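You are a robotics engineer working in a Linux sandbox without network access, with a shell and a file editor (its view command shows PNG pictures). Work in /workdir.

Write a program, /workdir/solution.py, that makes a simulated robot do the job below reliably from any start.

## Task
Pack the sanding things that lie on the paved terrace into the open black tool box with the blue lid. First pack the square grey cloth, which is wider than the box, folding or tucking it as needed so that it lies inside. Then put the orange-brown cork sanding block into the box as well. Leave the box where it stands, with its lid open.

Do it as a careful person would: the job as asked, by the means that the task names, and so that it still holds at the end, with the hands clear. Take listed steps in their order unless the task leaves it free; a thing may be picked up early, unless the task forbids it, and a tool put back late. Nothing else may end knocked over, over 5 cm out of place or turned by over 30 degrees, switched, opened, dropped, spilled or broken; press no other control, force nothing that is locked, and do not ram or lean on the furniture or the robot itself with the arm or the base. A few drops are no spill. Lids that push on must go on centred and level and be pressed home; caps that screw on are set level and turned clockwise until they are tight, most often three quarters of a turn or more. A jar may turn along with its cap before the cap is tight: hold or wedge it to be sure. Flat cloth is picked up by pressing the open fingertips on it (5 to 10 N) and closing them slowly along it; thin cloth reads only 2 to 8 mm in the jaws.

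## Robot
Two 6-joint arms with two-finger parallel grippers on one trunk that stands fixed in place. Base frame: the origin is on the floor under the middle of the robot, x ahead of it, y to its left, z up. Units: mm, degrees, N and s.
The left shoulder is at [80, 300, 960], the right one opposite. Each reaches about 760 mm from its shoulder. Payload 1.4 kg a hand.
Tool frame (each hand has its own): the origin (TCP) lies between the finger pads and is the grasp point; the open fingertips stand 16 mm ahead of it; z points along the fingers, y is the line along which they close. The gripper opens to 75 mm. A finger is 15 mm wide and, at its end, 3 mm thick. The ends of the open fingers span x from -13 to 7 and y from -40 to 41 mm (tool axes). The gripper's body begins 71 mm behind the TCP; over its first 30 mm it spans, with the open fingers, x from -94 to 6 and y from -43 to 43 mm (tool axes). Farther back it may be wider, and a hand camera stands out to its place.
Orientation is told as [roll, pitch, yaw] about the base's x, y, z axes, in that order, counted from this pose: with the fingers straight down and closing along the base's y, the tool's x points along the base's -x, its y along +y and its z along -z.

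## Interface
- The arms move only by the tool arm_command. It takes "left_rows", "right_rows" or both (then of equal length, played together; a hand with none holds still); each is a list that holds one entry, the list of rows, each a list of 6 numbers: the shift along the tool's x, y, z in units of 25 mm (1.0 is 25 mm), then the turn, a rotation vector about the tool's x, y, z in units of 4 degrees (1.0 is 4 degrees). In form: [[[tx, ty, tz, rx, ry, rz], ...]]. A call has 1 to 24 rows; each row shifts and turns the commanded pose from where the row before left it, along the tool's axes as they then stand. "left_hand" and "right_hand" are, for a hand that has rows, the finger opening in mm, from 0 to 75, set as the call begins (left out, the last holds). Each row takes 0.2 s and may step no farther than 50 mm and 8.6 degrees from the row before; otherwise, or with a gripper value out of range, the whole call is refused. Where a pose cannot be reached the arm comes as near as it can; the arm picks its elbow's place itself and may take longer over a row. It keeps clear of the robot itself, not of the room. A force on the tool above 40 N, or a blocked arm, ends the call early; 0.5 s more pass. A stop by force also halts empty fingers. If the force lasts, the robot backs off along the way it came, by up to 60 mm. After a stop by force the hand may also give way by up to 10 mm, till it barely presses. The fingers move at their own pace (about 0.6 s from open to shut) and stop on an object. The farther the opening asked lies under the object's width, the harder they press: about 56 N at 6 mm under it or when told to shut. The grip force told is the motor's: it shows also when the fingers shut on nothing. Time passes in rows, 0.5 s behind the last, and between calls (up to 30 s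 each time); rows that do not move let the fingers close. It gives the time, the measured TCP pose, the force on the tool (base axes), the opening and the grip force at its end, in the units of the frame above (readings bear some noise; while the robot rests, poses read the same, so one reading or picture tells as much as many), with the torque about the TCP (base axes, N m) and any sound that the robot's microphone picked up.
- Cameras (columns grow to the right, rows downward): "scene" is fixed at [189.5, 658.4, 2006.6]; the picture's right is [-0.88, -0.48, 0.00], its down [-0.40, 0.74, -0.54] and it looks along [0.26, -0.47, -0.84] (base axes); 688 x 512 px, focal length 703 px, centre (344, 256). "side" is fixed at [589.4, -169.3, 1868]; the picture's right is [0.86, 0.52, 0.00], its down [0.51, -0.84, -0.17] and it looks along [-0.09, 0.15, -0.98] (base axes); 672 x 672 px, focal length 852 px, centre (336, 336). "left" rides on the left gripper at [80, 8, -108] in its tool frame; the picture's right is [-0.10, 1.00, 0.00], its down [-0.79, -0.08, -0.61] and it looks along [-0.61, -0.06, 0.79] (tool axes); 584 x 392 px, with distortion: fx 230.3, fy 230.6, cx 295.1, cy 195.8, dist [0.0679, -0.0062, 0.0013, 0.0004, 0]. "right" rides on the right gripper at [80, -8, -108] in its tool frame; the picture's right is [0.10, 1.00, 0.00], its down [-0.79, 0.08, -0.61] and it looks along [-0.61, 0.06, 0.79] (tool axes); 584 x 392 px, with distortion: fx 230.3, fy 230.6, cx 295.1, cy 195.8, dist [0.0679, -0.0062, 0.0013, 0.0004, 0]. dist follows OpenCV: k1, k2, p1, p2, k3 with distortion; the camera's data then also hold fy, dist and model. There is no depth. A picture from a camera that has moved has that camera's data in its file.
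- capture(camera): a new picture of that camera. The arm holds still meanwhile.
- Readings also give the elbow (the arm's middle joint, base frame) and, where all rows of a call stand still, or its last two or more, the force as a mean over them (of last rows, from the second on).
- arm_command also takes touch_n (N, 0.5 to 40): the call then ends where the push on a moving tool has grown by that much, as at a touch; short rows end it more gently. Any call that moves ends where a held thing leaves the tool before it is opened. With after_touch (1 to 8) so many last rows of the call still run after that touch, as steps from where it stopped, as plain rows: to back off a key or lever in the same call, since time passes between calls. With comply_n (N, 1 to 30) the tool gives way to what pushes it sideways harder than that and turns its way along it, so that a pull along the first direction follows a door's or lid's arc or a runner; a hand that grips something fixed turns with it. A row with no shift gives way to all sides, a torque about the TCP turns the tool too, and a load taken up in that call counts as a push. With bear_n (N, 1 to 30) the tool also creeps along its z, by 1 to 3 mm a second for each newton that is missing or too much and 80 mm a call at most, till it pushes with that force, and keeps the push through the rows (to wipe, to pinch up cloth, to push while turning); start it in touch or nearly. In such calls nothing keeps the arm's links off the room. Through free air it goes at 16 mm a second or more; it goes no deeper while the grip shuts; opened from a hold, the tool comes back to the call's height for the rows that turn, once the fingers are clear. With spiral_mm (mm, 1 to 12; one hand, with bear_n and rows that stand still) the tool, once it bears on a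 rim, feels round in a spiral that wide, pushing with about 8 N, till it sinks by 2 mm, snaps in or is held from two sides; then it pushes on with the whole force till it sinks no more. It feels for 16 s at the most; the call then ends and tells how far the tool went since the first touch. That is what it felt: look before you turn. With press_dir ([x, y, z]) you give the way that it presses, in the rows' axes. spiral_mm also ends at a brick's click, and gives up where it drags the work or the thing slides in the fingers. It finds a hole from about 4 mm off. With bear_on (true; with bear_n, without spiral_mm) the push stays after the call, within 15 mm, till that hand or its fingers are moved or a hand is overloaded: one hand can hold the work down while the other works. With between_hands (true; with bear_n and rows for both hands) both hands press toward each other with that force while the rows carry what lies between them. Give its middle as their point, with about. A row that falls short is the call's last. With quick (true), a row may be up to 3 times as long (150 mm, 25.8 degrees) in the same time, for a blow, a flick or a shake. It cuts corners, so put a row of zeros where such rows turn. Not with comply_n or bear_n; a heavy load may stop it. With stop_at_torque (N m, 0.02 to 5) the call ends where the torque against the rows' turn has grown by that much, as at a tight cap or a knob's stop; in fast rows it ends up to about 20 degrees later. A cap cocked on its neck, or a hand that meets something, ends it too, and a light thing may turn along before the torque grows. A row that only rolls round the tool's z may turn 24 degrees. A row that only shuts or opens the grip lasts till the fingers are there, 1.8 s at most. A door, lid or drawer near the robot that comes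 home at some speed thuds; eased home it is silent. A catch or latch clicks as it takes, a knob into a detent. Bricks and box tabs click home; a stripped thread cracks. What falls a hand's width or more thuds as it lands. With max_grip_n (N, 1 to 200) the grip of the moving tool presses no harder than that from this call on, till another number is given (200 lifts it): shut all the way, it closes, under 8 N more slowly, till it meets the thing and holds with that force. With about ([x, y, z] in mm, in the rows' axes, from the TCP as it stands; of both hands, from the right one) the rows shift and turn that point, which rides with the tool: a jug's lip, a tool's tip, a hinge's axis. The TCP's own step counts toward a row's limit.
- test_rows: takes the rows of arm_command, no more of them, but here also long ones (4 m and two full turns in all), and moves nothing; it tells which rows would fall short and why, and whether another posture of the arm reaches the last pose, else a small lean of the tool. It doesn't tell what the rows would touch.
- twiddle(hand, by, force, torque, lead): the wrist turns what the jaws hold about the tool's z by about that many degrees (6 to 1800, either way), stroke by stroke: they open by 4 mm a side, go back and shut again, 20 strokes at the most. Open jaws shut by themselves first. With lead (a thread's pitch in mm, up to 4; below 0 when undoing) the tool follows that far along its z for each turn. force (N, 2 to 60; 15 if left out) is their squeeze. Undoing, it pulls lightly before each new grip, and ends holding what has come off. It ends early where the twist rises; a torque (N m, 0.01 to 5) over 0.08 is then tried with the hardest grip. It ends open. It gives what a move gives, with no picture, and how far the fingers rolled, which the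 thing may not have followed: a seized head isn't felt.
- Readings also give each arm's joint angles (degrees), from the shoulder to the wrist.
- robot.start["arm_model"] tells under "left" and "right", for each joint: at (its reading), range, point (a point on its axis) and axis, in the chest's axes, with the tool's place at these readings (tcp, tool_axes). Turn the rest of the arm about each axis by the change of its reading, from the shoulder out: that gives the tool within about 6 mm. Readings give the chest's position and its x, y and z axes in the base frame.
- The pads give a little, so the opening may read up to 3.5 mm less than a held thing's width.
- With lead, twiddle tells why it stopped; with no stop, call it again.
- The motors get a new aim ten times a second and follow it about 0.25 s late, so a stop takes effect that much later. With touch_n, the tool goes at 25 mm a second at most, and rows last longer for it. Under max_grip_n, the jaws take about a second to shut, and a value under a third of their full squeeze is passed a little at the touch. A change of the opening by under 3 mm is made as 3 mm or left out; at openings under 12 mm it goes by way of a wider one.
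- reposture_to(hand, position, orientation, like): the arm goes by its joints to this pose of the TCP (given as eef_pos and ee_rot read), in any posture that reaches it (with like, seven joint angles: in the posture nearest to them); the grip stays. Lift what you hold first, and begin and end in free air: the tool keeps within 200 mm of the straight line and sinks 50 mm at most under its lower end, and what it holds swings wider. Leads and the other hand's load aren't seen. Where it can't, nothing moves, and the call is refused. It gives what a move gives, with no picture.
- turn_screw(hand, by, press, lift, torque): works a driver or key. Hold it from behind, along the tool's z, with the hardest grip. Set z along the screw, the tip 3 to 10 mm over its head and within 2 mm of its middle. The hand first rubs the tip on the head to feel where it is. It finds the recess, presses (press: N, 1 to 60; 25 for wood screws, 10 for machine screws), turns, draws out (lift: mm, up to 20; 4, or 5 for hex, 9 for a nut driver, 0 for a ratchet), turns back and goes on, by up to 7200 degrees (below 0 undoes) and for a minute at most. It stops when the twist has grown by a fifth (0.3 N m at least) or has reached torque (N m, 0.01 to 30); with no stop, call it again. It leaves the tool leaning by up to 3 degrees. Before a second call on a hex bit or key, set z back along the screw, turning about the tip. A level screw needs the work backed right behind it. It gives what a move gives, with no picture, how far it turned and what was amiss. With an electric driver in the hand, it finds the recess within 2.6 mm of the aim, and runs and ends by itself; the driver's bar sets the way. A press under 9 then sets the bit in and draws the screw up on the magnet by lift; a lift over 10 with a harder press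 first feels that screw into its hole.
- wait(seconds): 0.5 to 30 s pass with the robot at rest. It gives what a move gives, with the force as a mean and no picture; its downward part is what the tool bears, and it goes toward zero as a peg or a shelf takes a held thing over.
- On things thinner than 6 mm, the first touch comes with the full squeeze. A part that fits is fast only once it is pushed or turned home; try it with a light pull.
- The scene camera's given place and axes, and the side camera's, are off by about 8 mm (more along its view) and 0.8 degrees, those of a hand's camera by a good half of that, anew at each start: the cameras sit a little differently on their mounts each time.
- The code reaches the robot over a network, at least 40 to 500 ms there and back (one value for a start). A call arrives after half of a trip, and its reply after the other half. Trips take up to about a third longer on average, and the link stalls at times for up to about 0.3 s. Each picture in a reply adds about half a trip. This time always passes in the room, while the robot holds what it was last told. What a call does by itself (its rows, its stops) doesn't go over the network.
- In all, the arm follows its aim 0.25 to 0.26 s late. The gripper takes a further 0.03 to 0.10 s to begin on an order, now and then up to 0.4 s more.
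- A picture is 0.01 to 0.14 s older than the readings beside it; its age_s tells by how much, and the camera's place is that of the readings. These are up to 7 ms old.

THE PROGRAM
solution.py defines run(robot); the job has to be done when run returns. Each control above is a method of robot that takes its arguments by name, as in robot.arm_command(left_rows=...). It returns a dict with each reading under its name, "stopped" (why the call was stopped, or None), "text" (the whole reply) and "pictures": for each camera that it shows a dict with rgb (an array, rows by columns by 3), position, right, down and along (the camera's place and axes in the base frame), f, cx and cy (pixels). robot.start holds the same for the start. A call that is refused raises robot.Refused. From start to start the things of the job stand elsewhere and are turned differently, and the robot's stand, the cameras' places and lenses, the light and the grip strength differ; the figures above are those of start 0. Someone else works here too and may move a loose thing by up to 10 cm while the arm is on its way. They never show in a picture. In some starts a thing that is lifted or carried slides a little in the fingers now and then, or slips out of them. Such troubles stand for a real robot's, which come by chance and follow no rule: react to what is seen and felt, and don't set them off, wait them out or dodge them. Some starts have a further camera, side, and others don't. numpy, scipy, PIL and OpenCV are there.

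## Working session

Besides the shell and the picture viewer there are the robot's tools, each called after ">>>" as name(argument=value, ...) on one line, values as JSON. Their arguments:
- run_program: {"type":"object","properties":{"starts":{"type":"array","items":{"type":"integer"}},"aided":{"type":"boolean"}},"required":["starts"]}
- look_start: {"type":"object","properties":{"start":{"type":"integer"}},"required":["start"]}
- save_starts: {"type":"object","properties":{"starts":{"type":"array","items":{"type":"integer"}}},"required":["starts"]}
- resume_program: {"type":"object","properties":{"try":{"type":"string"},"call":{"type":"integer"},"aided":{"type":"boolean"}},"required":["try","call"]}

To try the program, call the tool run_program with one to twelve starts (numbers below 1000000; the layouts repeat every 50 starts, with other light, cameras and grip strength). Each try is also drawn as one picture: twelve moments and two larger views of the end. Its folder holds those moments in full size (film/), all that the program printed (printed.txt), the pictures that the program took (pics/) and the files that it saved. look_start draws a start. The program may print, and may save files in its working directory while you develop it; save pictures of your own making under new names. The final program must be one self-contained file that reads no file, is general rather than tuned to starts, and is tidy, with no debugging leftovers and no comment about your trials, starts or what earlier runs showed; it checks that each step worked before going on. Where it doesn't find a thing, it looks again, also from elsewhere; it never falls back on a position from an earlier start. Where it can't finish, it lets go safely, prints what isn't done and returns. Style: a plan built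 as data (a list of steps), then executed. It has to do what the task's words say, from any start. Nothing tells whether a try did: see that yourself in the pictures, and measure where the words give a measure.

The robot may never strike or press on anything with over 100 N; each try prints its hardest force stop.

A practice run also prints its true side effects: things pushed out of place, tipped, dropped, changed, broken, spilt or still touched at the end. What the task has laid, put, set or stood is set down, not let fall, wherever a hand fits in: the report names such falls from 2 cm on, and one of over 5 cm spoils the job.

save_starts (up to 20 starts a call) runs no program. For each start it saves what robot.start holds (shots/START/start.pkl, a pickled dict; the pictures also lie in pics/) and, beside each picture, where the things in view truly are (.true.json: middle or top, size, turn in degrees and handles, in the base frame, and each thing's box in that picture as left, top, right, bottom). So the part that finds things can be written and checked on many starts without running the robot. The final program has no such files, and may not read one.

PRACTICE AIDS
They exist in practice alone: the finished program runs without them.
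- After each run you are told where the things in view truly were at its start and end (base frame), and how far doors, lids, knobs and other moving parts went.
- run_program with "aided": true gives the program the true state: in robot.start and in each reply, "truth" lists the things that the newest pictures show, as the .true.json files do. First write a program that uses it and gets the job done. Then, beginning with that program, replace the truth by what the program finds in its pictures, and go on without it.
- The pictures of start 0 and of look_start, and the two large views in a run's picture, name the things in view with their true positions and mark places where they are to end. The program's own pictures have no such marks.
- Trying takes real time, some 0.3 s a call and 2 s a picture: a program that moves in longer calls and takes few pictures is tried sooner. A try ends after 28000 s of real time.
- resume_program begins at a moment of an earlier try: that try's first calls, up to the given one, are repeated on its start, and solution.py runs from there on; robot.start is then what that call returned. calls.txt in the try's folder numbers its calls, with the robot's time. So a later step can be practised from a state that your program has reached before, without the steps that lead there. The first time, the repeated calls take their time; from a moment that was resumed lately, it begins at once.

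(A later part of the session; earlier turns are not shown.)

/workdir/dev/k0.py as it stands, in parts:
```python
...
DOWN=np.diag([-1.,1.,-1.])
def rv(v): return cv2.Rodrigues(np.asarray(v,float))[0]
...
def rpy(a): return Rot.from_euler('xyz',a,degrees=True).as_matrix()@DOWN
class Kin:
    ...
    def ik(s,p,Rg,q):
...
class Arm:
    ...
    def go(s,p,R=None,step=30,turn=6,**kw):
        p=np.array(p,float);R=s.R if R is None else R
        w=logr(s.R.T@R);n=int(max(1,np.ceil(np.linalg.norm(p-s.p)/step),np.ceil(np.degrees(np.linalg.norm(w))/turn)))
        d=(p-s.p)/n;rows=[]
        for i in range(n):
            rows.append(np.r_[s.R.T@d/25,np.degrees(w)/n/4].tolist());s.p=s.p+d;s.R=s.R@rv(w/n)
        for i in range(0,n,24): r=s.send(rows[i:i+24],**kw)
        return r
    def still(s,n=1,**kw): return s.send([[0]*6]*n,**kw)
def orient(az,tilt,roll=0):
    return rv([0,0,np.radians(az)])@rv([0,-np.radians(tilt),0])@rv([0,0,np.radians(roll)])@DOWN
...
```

```bash
cd /workdir; grep -v "'name'" runs/004_start4/printed.txt | grep -v "^right\|^chest" | cut -c1-230 | head -60; ls runs/004_start4 runs/004_start4/pics | tr '\n' ' '
```

```text
<class 'list'>
 t 1.1 cmd [397.7 302.9 945. ] [ 0.3 -0.2  0. ] pos [396.8, 302.7, 941.3] [0.4, 0.6, 0.0] F [-0.7, 0.2, -2.2] w 75.0 0.1 q [-0.2, 25.1, 0.0, 82.8, 72.7, 90.4, -0.3] None []
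 t 2.1 cmd [397.7 302.9 945. ] [ 0.3 -0.2  0. ] pos [396.9, 302.7, 941.3] [0.4, 0.6, 0.0] F [0.5, 0.2, -1.4] w 75.0 0.1 q [-0.2, 25.1, 0.0, 82.8, 72.7, 90.4, -0.3] None []
 t 3.1 cmd [397.7 302.9 945. ] [ 0.3 -0.2  0. ] pos [397.0, 302.7, 941.4] [0.4, 0.6, 0.0] F [0.5, 0.3, -1.7] w 75.0 0.0 q [-0.2, 25.1, 0.0, 82.8, 72.7, 90.4, -0.3] None []
 t 5.2 cmd [559. 389. 900.] [ -0.  -18.   10.1] pos [557.2, 387.6, 902.9] [0.3, -18.1, 9.4] F [-9.9, -1.9, -2.2] w 75.0 0.0 q [-9.9, 49.3, 0.0, 51.6, 61.0, 90.1, -0.5] None []
time: 5.2
left_eef_pos: [557.2, 387.6, 902.9]
left_ee_rot: [0.3, -18.1, 9.4]
left_ft_force: [-9.9, -1.9, -2.2]
left_ft_torque: [0.05, -0.04, 0.02]
left_gripper_width: 75.0
left_grasp_force: 0.0
left_joint angles: [-9.9, 49.3, 0.0, 51.6, 61.0, 90.1, -0.5]
left_elbow: [277.0, 338.1, 1132.0]
left joints allow a turn about the tool's z of: [120.0, -120.0]
 t 6.5 cmd [559. 389. 840.] [ -0.  -18.   10.1] pos [560.5, 389.7, 848.0] [0.3, -19.0, 9.5] F [0.1, -1.3, 2.2] w 75.0 0.1 q [-10.1, 50.2, 0.0, 62.5, 48.3, 90.1, -0.5] None []
touch t 7.5 cmd [559. 389. 805.] [ -0.  -18.   10.1] pos [556.7, 388.7, 846.3] [0.2, -18.0, 9.6] F [-6.1, -1.0, -0.5] w 75.0 0.1 q [-10.1, 50.4, 0.0, 62.5, 49.1, 90.1, -0.4] stopped in row 2 (left hand): the force on the tool chan
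time: 7.5
left_eef_pos: [556.7, 388.7, 846.3]
left_ee_rot: [0.2, -18.0, 9.6]
left_ft_force: [-6.1, -1.0, -0.5]
left_ft_torque: [0.01, -0.01, 0.01]
left_gripper_width: 75.0
left_grasp_force: 0.1
left_joint angles: [-10.1, 50.4, 0.0, 62.5, 49.1, 90.1, -0.4]
left_elbow: [279.8, 339.0, 1127.8]
left joints allow a turn about the tool's z of: [120.0, -120.0]
stopped in row 2 (left hand): the force on the tool changed by as much as was asked; the commanded pose now lies on the row's line, as far along as the tool got
 t 8.6 cmd [559. 389. 805.] [ -0.  -18.   10.1] pos [557.9, 388.7, 848.8] [0.2, -18.1, 9.8] F [-5.2, 0.2, -0.9] w 75.0 0.0 q [-10.0, 50.4, 0.0, 62.0, 49.6, 90.1, -0.3] None []
bear t 10.4 cmd [559. 389. 805.] [ -0.  -18.   10.1] pos [561.8, 389.4, 833.6] [0.2, -17.9, 9.8] F [-6.0, -1.2, 0.1] w 75.0 0.1 q [-10.0, 52.5, 0.0, 61.5, 48.1, 90.1, -0.3] None []
close t 12.1 cmd [559. 389. 805.] [ -0.  -18.   10.1] pos [565.6, 390.2, 825.1] [0.2, -18.0, 9.9] F [1.2, 0.5, 0.6] w 55.0 0.1 q [-10.1, 54.0, 0.0, 60.8, 47.3, 90.1, -0.2] None []
close t 13.7 cmd [559. 389. 805.] [ -0.  -18.   10.1] pos [569.6, 391.1, 821.7] [0.1, -18.2, 9.9] F [-9.2, -2.8, 3.9] w 35.2 0.0 q [-10.1, 55.1, 0.0, 59.4, 47.2, 90.1, -0.1] None []
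close t 15.9 cmd [559. 389. 805.] [ -0.  -18.   10.1] pos [575.4, 392.5, 821.2] [0.2, -19.0, 9.9] F [-7.4, -2.7, 6.1] w 15.8 0.0 q [-10.1, 56.0, 0.0, 58.1, 47.0, 90.2, -0.2] None []
close t 22.0 cmd [559. 389. 805.] [ -0.  -18.   10.1] pos [577.0, 392.9, 819.8] [0.1, -18.8, 10.0] F [-9.2, -2.4, 10.3] w 7.8 12.6 q [-10.1, 56.8, 0.0, 56.8, 47.6, 90.1, -0.2] None []
time: 22.0
left_eef_pos: [577.0, 392.9, 819.8]
left_ee_rot: [0.1, -18.8, 10.0]
left_ft_force: [-9.2, -2.4, 10.3]
left_mean force: [-8.6, -1.93, 9.87]
left_ft_torque: [0.0, 0.14, 0.06]
left_gripper_width: 7.8
left_grasp_force: 12.6
left_joint angles: [-10.1, 56.8, 0.0, 56.8, 47.6, 90.1, -0.2]
left_elbow: [297.0, 341.9, 1104.8]
left joints allow a turn about the tool's z of: [120.0, -120.0]
 t 23.9 cmd [577.  392.9 919.8] [  0.1 -18.8  10. ] pos [581.1, 393.9, 888.9] [0.1, -18.4, 10.0] F [-2.7, -1.2, -0.8] w 7.5 12.0 q [-10.2, 58.5, 0.0, 37.7, 65.3, 90.1, -0.2] None []
 t 26.6 cmd [ 520.  360. 1120.] [  0.  -30.   10.1] pos [540.6, 364.9, 1094.1] [-0.4, -33.3, 10.1] F [-4.3, 0.5, -3.8] w 7.5 11.1 q [-7.6, 42.9, 0.0, 19.8, 84.1, 91.0, 2.1] None []
 t 28.5 cmd [ 576.   99. 1120.] [ -0. -35. -20.] pos [550.3, 294.0, 1089.6] [-0.5, -33.4, 2.3] F [0.8, -0.9, -0.4] w 7.5 11.3 q [0.9, 44.5, 0.0, 18.0, 84.1, 91.2, 2.7] None []
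 t 32.3 cmd [ 576.   99. 1120.] [ 33.3 -11.3 -93.4] pos [538.8, 294.0, 1078.9] [27.6, -10.8, -68.9] F [11.1, -0.9, 5.7] w 3.8 56.2 q [6.6, 29.6, 0.0, 49.1, 72.0, 94.0, -60.7] None []
 t 34.7 cmd [ 576.   99. 1000.] [ 23.7  -8.3 -91.7] pos [531.0, 292.2, 975.5] [20.7, -8.0, -68.2] F [1.2, -0.1, 1.8] w 3.8 55.9 q [6.7, 29.0, 0.0, 71.8, 57.3, 93.1, -60.6] None []
 t 36.8 cmd [576.  99. 900.] [ 20.8  -7.4 -91.4] pos [524.7, 291.3, 875.5] [18.0, -6.8, -68.1] F [-1.0, 0.9, 1.4] w 3.8 56.7 q [6.8, 33.1, 0.0, 87.6, 40.3, 92.8, -60.6] None []
 t 39.1 cmd [576.  99. 900.] [ 20.8  -7.4 -91.4] pos [523.1, 290.6, 872.8] [17.5, -6.7, -68.4] F [-0.2, -0.6, 0.6] w 60.5 0.1 q [6.9, 33.2, 0.0, 87.9, 40.3, 92.6, -61.0] None []
 t 41.0 cmd [ 526.   99. 1050.] [ 23.7  -8.3 -91.7] pos [489.2, 272.4, 1012.9] [18.5, -7.0, -68.9] F [-0.8, 1.6, -1.8] w 60.5 0.0 q [10.1, 22.6, 0.0, 71.7, 66.2, 93.7, -58.3] None []
 t 44.8 cmd [ 400.  300. 1050.] [ -0. -10.  -0.] pos [296.7, 413.3, 1031.8] [1.3, -5.7, 21.5] F [0.3, -0.9, -1.0] w 60.5 0.1 q [-24.4, 3.2, 0.0, 88.7, 82.3, 91.0, -3.0] None []
runs/004_start4: calls.txt film film.png pics printed.txt solution.py  runs/004_start4/pics: 000_left.json 000_left.png 000_right.json 000_right.png 000_scene.json 000_scene.png 000_side.json 000_side.png 006_left.json 006_left.png 012_left.json 012_left.png 019_left.json 019_left.png 020_scene.json 020_scene.png 022_left.json 022_left.png 023_scene.json 023_scene.png 025_left.json 025_left.png 026_side.json 026_side.png 027_scene.json 027_scene.png 029_left.json 029_left.png 030_side.json 030_side.png 031_scene.json 031_scene.png 033_left.json 033_left.png 034_side.json 034_side.png 035_scene.json 035_scene.png 037_left.json 037_left.png 038_side.json 038_side.png 039_scene.json 039_scene.png 041_left.json 041_left.png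 042_side.json 042_side.png 043_scene.json 043_scene.png 048_left.json 048_left.png 049_side.json 049_side.png 050_scene.json 050_scene.png 
```

View /workdir/runs/004_start4/film.png

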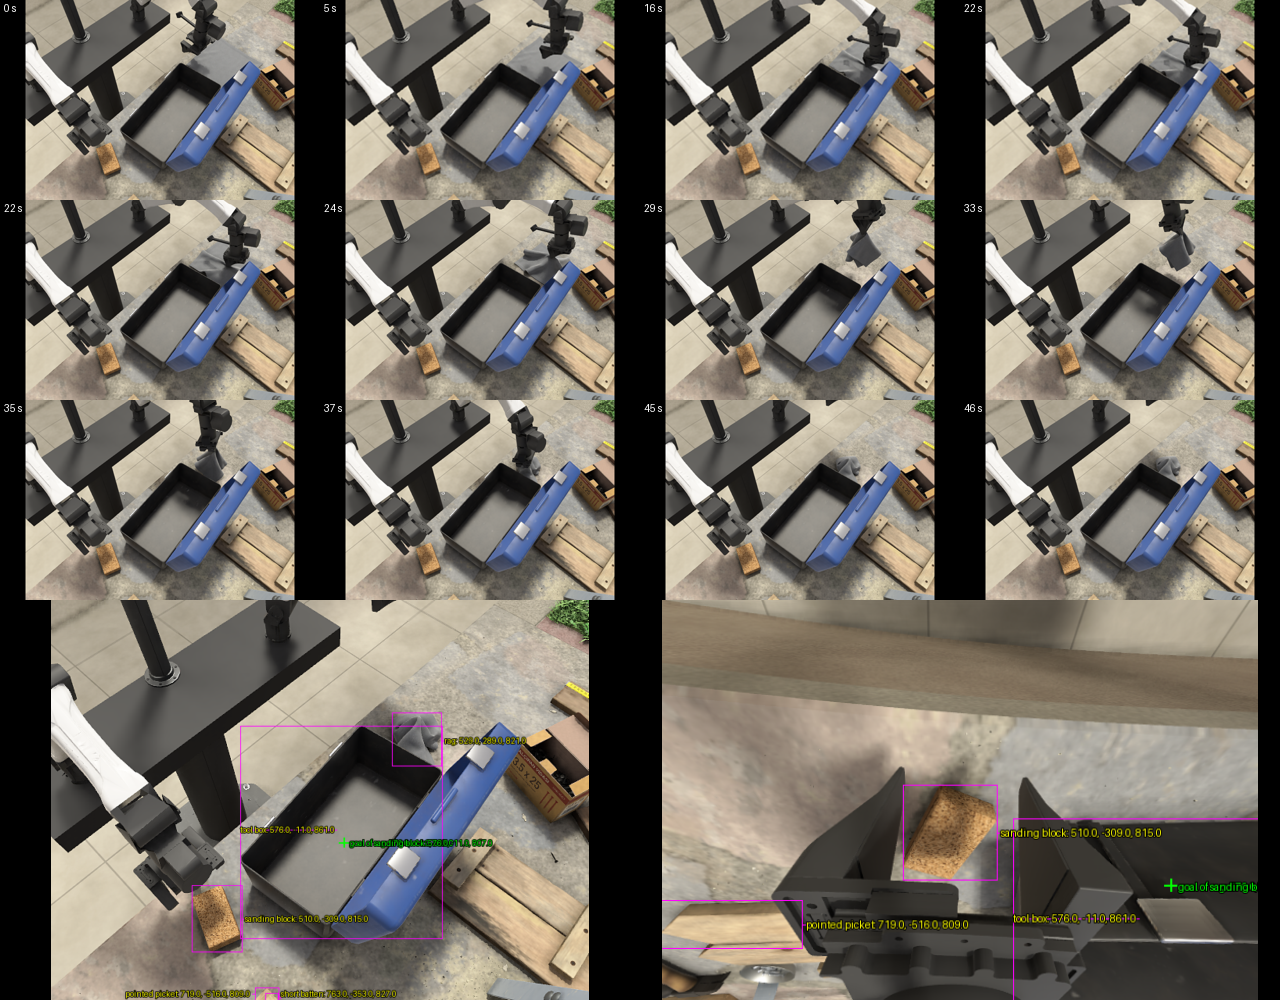

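```bash
cd /workdir; cat > dev/mont.py <<'E'
import sys
from PIL import Image, ImageDraw
def mont(files,out,cols=3,w=584,h=None,labels=None):
    ims=[Image.open(f).convert('RGB') if isinstance(f,str) else Image.fromarray(f) for f in files]
    h=h or int(w*.72)
    W=Image.new('RGB',(w*cols,h*((len(ims)+cols-1)//cols)))
    for i,im in enumerate(ims):
        k=min(w/im.width,h/im.height); im=im.resize((int(im.width*k),int(im.height*k)),Image.LANCZOS)
        t=labels[i] if labels else (files[i].split('/')[-1] if isinstance(files[i],str) else '')
        ImageDraw.Draw(im).text((3,3),str(t),fill=(255,0,0)); W.paste(im,(i%cols*w,i//cols*h))
    W.save(out,quality=90)
if __name__=='__main__': mont(sys.argv[4:],sys.argv[1],int(sys.argv[2]),int(sys.argv[3]))
E
cd runs/004_start4/pics; python3 /workdir/dev/mont.py /workdir/pics/a.jpg 3 520 006_left.png 019_left.png 022_left.png 029_left.png 030_side.png 035_scene.png 039_scene.png 048_left.png 049_side.png; cat ../calls.txt | sed -n 20,26p | cut -c1-300; cat 029_left.json
```

```text
20 26.6 s arm_command
21 26.7 s capture
22 26.9 s capture
23 27.2 s capture
24 28.5 s arm_command
25 28.6 s capture
26 28.9 s capture
{"position": [423.3, 297.7, 1135.8], "right": [0.0477, 0.9978, 0.0458], "down": [0.322, -0.0587, 0.9449], "along": [0.9455, -0.0303, -0.3241], "f": 230.3, "cx": 295.1, "cy": 195.8, "fy": 230.6, "dist": [0.0679, -0.0062, 0.0013, 0.0004, 0], "model": "radial", "age_s": 0.052}
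```

View /workdir/pics/a.jpg

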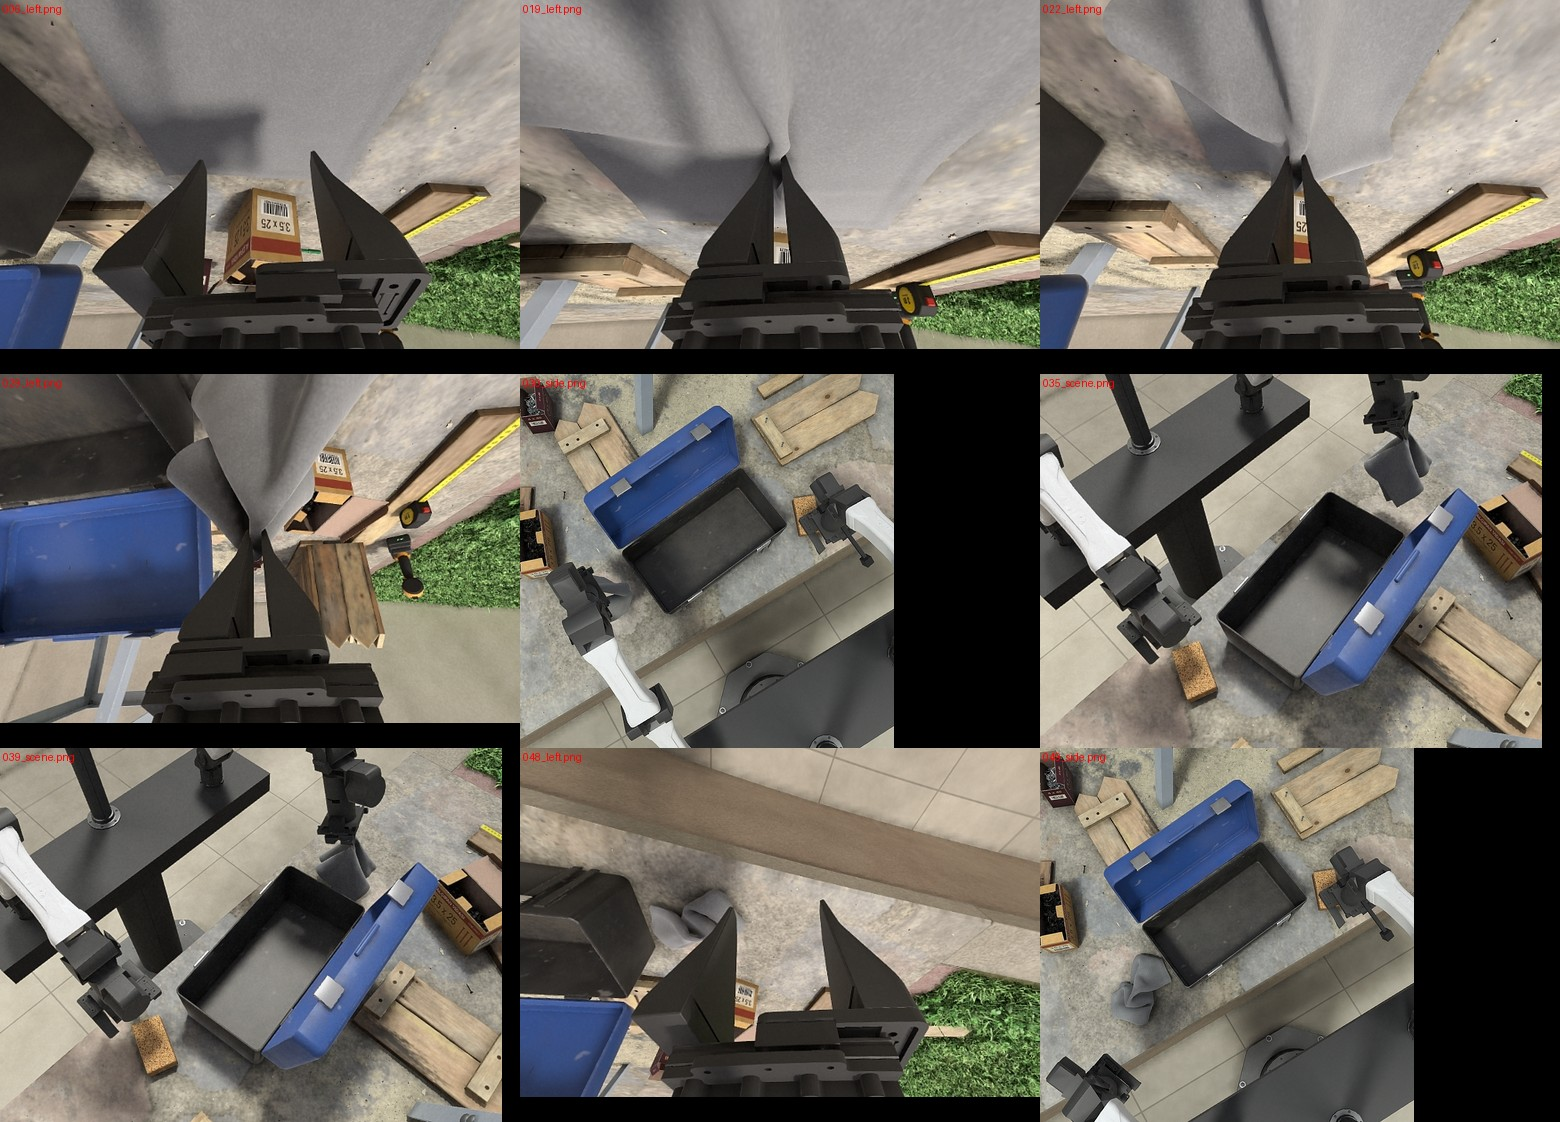

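```bash
cd /workdir; cat dev/k0.py > solution.py; cat >> solution.py <<'E'
def run(robot):
    A=Arm(robot,'right');K=Kin(robot.start,'right')
    cam=robot.start['pictures']['scene'];C=np.array(cam['position'])
    r=robot.test_rows(right_rows=[[[0,0,-4,0,0,0],[-20,0,0,0,0,0]]]);print(r)
    r=robot.test_rows(right_rows=[[[0,0,0,0,0,0]]]);print(r)
    A.go([400,-400,980],orient(-15,15))
    out=[]
    p=np.array([640,-420,1100.])
    v=p-C;v/=np.linalg.norm(v)
    z=np.array([1,-.3,-.6]);z-=v*(z@v);z/=np.linalg.norm(z)
    p=p+60*z
    y=v;x=np.cross(y,z);R0=np.c_[x,y,z]
    for roll,g in ((0,75),(90,75),(-90,75),(-90,0),(180,75)):
        R=R0@rv([0,0,np.radians(roll)])
        q=K.ik(p,R,K.at)
        print(roll,None if q is None else np.degrees(q).round())
        if q is None: continue
        like=np.insert(np.degrees(q),2,0).tolist()
        try: A.last=robot.reposture_to(hand='right',position=p.tolist(),orientation=Rot.from_matrix(R@DOWN).as_euler('xyz',degrees=True).tolist(),like=like)
        except robot.Refused as e: print(e);continue
        A.p,A.R=p,R
        A.still(2,grip=g)
        r=robot.capture(camera='scene');r2=robot.capture(camera='side');out.append((r,r2))
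    print(A.last['text'],r['text'])
    pickle.dump(out,open('hand.pkl','wb'))
E
```

```text
(no output)
```

>>> run_program(starts=[17])

```text
start 17: the program ran to its end; ended at 10 s after 15 calls; force stops 0; side effects: none; picture: runs/005_start17/film.png
truly, at the start (base frame, mm): rag middle [559.0, 439.0, 803.0], its own corners [[697.0, 574.0, 803.0], [433.0, 578.0, 804.0], [426.0, 311.0, 803.0], [690.0, 308.0, 804.0]], 100% lying open; tool box middle [570.0, 70.0, 861.0], turned -90.0 degrees; sanding block middle [582.0, -202.0, 815.0], turned 94.0 degrees; wood chip middle [728.0, 304.0, 801.0], turned 10.0 degrees; pointed picket middle [719.0, -466.0, 809.0], turned -90.0 degrees; short batten middle [763.0, -303.0, 827.0], turned 0.0 degrees; brown screw box lock tab middle [803.0, 413.0, 912.0], turned to 22.0 degrees (shut -89.0, open 110.0); tool box lid middle [745.0, 70.0, 1017.0], turned to 105.0 degrees (shut 0.0, open 105.0); brown screw box middle [813.0, 442.0, 854.0], turned -18.0 degrees; pointed picket middle [808.0, -466.0, 809.0], turned -90.0 degrees
truly, at the end (base frame, mm): rag middle [559.0, 439.0, 803.0], its own corners [[697.0, 574.0, 803.0], [433.0, 578.0, 804.0], [426.0, 311.0, 803.0], [690.0, 308.0, 804.0]], 100% lying open; tool box middle [570.0, 70.0, 861.0], turned -90.0 degrees; sanding block middle [582.0, -202.0, 815.0], turned 94.0 degrees; pointed picket middle [719.0, -466.0, 809.0], turned -90.0 degrees; pointed picket middle [808.0, -466.0, 809.0], turned -90.0 degrees; short batten middle [763.0, -303.0, 827.0], turned 0.0 degrees; wood chip middle [728.0, 304.0, 801.0], turned 10.0 degrees; short batten middle [909.0, -421.0, 809.0], turned -88.0 degrees; wood screw middle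 [890.0, -591.0, 807.0], turned -12.0 degrees; wood screw middle [902.0, -589.0, 807.0], turned 168.0 degrees; wood screw middle [909.0, -591.0, 807.0], turned -12.0 degrees; wood screw middle [921.0, -589.0, 807.0], turned 168.0 degrees; screw dish middle [915.0, -590.0, 808.0], turned -90.0 degrees; wood screw middle [928.0, -591.0, 807.0], turned -12.0 degrees; wood screw middle [940.0, -589.0, 807.0], turned 168.0 degrees; brown screw box lock tab middle [803.0, 413.0, 912.0], turned to 22.0 degrees (shut -89.0, open 110.0)
truly, parts that move: brown screw box lock tab turns from -89 (shut) to 110 (open) degrees: 22 at the start, 22 to 22 on the way, 22 at the end; tool box lid turns from 0 (shut) to 105 (open) degrees: 105 at the start, 105 to 105 on the way, 105 at the end
{'stopped': None, 'text': 'right hand would fall short: row 2 (row 2: joint 4 at its end (1 is at the shoulder); short by 458.0 mm and 0.0 degrees; no clear posture reaches the last pose from here)', 'right hand would fall short': 'row 2 (row 2: joint 4 at its end (1 is at the shoulder); short by 458.0 mm and 0.0 degrees; no clear posture reaches the last pose from here)', 'pictures': {}}
{'stopped': None, 'text': 'every row is in reach', 'every row is in reach': '', 'pictures': {}}
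 t 1.8 cmd [ 400. -400.  980.] [  0. -15. -15.] pos [399.1, -400.0, 975.4] [-0.3, -14.3, -15.1] F [-0.4, 2.0, -2.5] w 75.0 0.1 q [-16.3, 14.2, 0.0, 88.9, 62.6, 90.0, -1.2] None []
0 [ -5.  38.  66.   4. 105. -69.]
 t 4.0 cmd [ 693.5 -440.5 1082.1] [-72.  -15.6  64. ] pos [691.7, -439.4, 1088.1] [-72.3, -16.0, 64.3] F [-2.2, 0.8, 0.1] w 75.0 0.1 q [-5.2, 37.4, 0.0, 66.0, 4.2, 104.8, -68.7] None []
90 [-11.  38.  60.   9.  99.  19.]
 t 6.7 cmd [ 693.5 -440.5 1082.1] [ 42.2 -66.3 -65.6] pos [693.3, -439.6, 1078.8] [41.1, -66.4, -64.6] F [-3.5, 1.9, -2.1] w 75.0 0.0 q [-11.3, 37.5, 0.0, 61.1, 9.1, 99.3, 19.0] None []
-90 None
-90 None
180 [-15.  33.  80.  -6.  96. 108.]
 t 9.4 cmd [ 693.5 -440.5 1082.1] [  72.    15.6 -116. ] pos [695.7, -439.7, 1073.9] [71.2, 15.2, -116.1] F [4.9, -0.9, 0.9] w 75.0 0.0 q [-14.5, 33.6, 0.0, 79.9, -5.2, 96.2, 108.0] None []
time: 9.4
left_eef_pos: [400.8, 302.1, 888.6]
left_ee_rot: [-0.1, -1.2, 0.0]
left_ft_force: [0.3, -0.5, 0.5]
left_mean force: [0.24, 0.13, -0.21]
left_ft_torque: [0.0, -0.04, 0.02]
left_gripper_width: 75.0
left_grasp_force: 0.0
left_joint angles: [-0.4, 26.2, 0.0, 93.0, 59.6, 89.9, -0.4]
left_elbow: [196.1, 300.9, 1197.1]
right_eef_pos: [695.7, -439.7, 1073.9]
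right_ee_rot: [71.2, 15.2, -116.1]
right_ft_force: [4.9, -0.9, 0.9]
right_mean force: [6.2, -1.25, 0.65]
right_ft_torque: [-0.02, 0.09, -0.01]
right_gripper_width: 75.0
right_grasp_force: 0.0
right_joint angles: [-14.5, 33.6, 0.0, 79.9, -5.2, 96.2, 108.0]
right_elbow: [220.9, -341.0, 1180.0]
right joints allow a turn about the tool's z of: [10.0, -220.0]
chest position: [-0.1, 0.2, 960.0]
chest axes: [[1.0, 0.0, 0.0], [0.0, 1.0, 0.0], [0.0, 0.0, 1.0]] taken
```

```bash
cd /workdir; cat > dev/handview.py <<'E'
import sys;sys.path.insert(0,'dev')
from k0 import *
from mont import mont
def proj(c,P):
    d=P-c['position'];z=d@c['along'];return np.stack([c['cx']+c['f']*(d@c['right'])/z,c['cy']+c['f']*(d@c['down'])/z],-1)
out=pickle.load(open('runs/005_start17/hand.pkl','rb'));ims=[]
for (r,r2),ax in zip(out,(0,1,0)):
    c=r['pictures']['scene'];p=np.array(r['right_eef_pos']);R=rpy(r['right_ee_rot'])
    u,w=np.meshgrid(np.arange(-150,150,.6),np.arange(-350,50,.6))
    P=p+u[...,None]*R[:,ax]+w[...,None]*R[:,2]+(-44*R[:,0] if ax==1 else 0)
    uv=proj(c,P).astype(np.float32);im=cv2.remap(c['rgb'],uv[...,0],uv[...,1],cv2.INTER_CUBIC)
    im=(255*(im/255.)**.7).astype(np.uint8)
    for a in range(-150,150,50): cv2.line(im,(int((a+150)/.6),0),(int((a+150)/.6),700),(255,0,0),1);cv2.putText(im,str(a),(int((a+150)/.6),12),0,.4,(255,255,0))
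    for a in range(-350,50,50): cv2.line(im,(0,int((a+350)/.6)),(600,int((a+350)/.6)),(255,0,0),1);cv2.putText(im,str(a),(0,int((a+350)/.6)),0,.4,(255,255,0))
    ims.append(im)
mont(ims,'pics/a.jpg',3,500,667)
E
python3 dev/handview.py
```

```text
Traceback (most recent call last):
  File "/workdir/dev/handview.py", line 8, in <module>
    c=r['pictures']['scene'];p=np.array(r['right_eef_pos']);R=rpy(r['right_ee_rot'])
                                        ~^^^^^^^^^^^^^^^^^
KeyError: 'right_eef_pos'
```

View /workdir/pics/a.jpg

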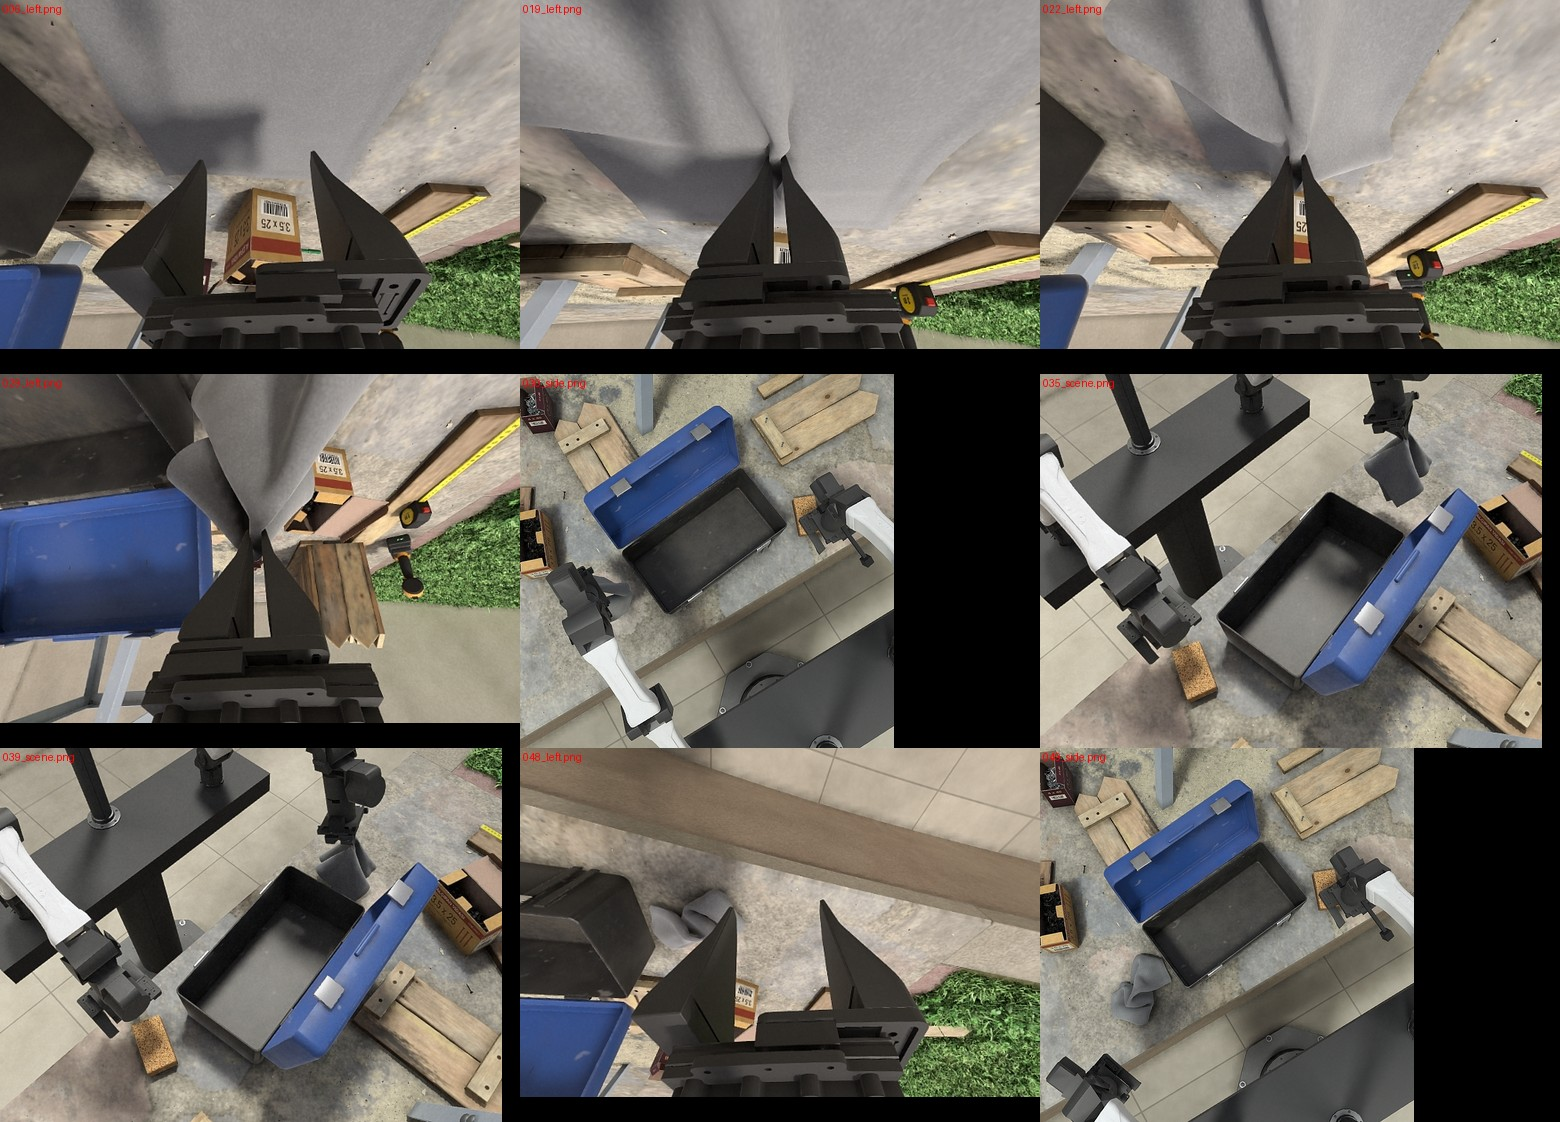

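```bash
cd /workdir; rm pics/a.jpg; python3 - <<'E'
s=open('dev/handview.py').read()
s=s.replace("for (r,r2),ax in zip(out,(0,1,0)):","for (r,r2),ax,ps in zip(out,(0,1,0),[([691.7, -439.4, 1088.1],[-72.3, -16.0, 64.3]),([693.3, -439.6, 1078.8],[41.1, -66.4, -64.6]),([695.7, -439.7, 1073.9],[71.2, 15.2, -116.1])]):\n    r['right_eef_pos'],r['right_ee_rot']=ps")
open('dev/handview.py','w').write(s)
E
python3 dev/handview.py
```

```text
(no output)
```

View /workdir/pics/a.jpg

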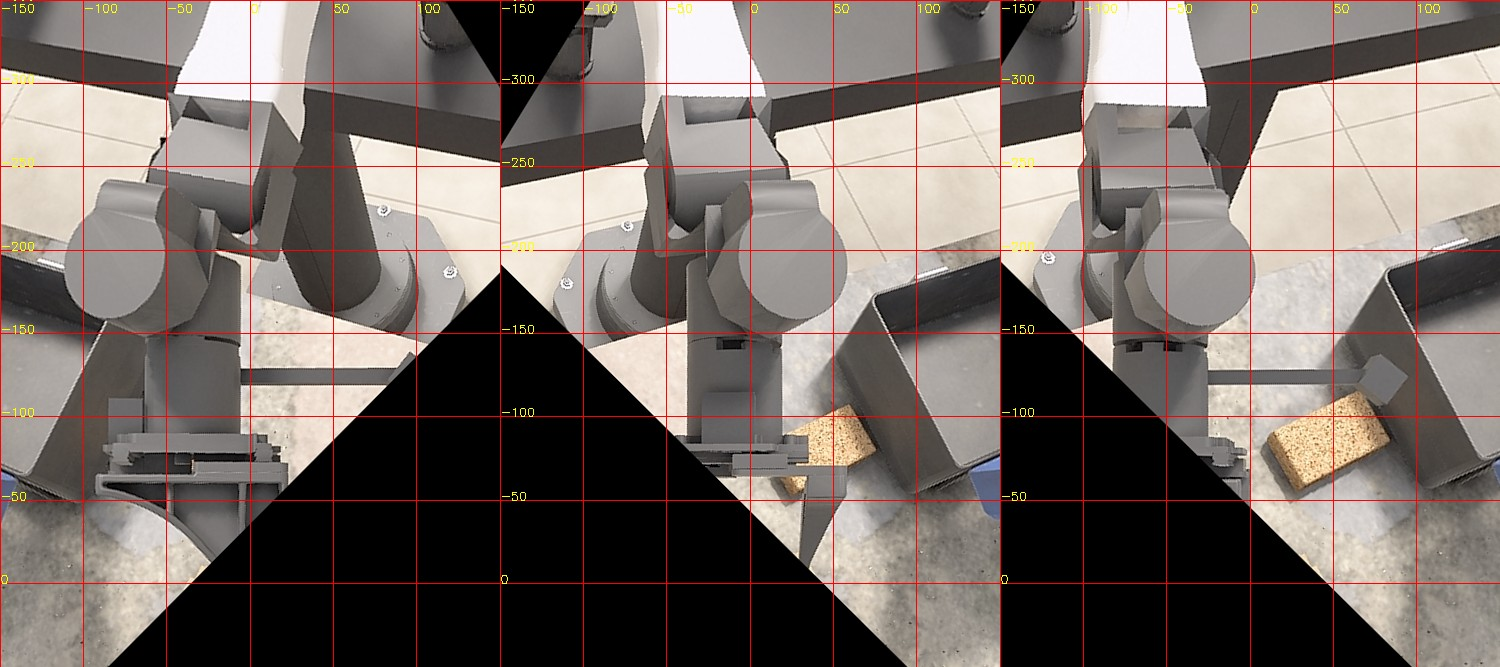

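```bash
cd /workdir; rm pics/a.jpg; cat > dev/data.py <<'E'
import pickle,json,glob,os,numpy as np
def load(s):
    d=pickle.load(open(f'/workdir/shots/{s}/start.pkl','rb'));T={}
    for f in glob.glob(f'/workdir/shots/{s}/pics/*.true.json'):
        for t in json.load(open(f))['things']: T[t['name']]=t
    return d,T
ALL=sorted(int(x) for x in os.listdir('/workdir/shots') if os.path.exists(f'/workdir/shots/{x}/start.pkl'))
def proj(c,P):
    d=P-c['position'];z=d@c['along'];return np.stack([c['cx']+c['f']*(d@c['right'])/z,c['cy']+c['f']*(d@c['down'])/z],-1)
E
cat > dev/boxview.py <<'E'
import sys;sys.path.insert(0,'dev')
from k0 import *
from data import *
from mont import mont
ims=[]
for s,cam in ((2,'scene'),(14,'scene'),(17,'scene'),(7,'side')):
    d,T=load(s);c=d['pictures'][cam];b=T['tool box'];R=rv([0,0,np.radians(b['yaw'])]);o=np.r_[b['centre'][:2],800]
    rect=lambda a,b,z:np.array([[a,b,z],[-a,b,z],[-a,-b,z],[a,-b,z]],float)
    H=np.array([0,106,124.]);RL=rv([-np.radians(105),0,0])
    loops=[rect(200,100,123),rect(200,100,0)]+[(rect(202,102,z)-H)@RL.T+H for z in (124,170)]
    uv=[proj(c,l@R.T+o) for l in loops];a=np.vstack(uv);lo=a.min(0)-25;k=780/max((a.max(0)+25-lo)*[1,1.3])
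    im=cv2.warpAffine(c['rgb'],np.array([[k,0,-k*(lo[0]-.5)],[0,k,-k*(lo[1]-.5)]]),(780,600),flags=cv2.INTER_CUBIC);im=(255*(im/255.)**.7).astype(np.uint8)
    for l in uv: cv2.polylines(im,[((l-lo)*k).astype(np.int32)],True,(255,0,0),1)
    ims.append(im)
mont(ims,'pics/a.jpg',2,780,600)
E
python3 dev/boxview.py
```

```text
(no output)
```

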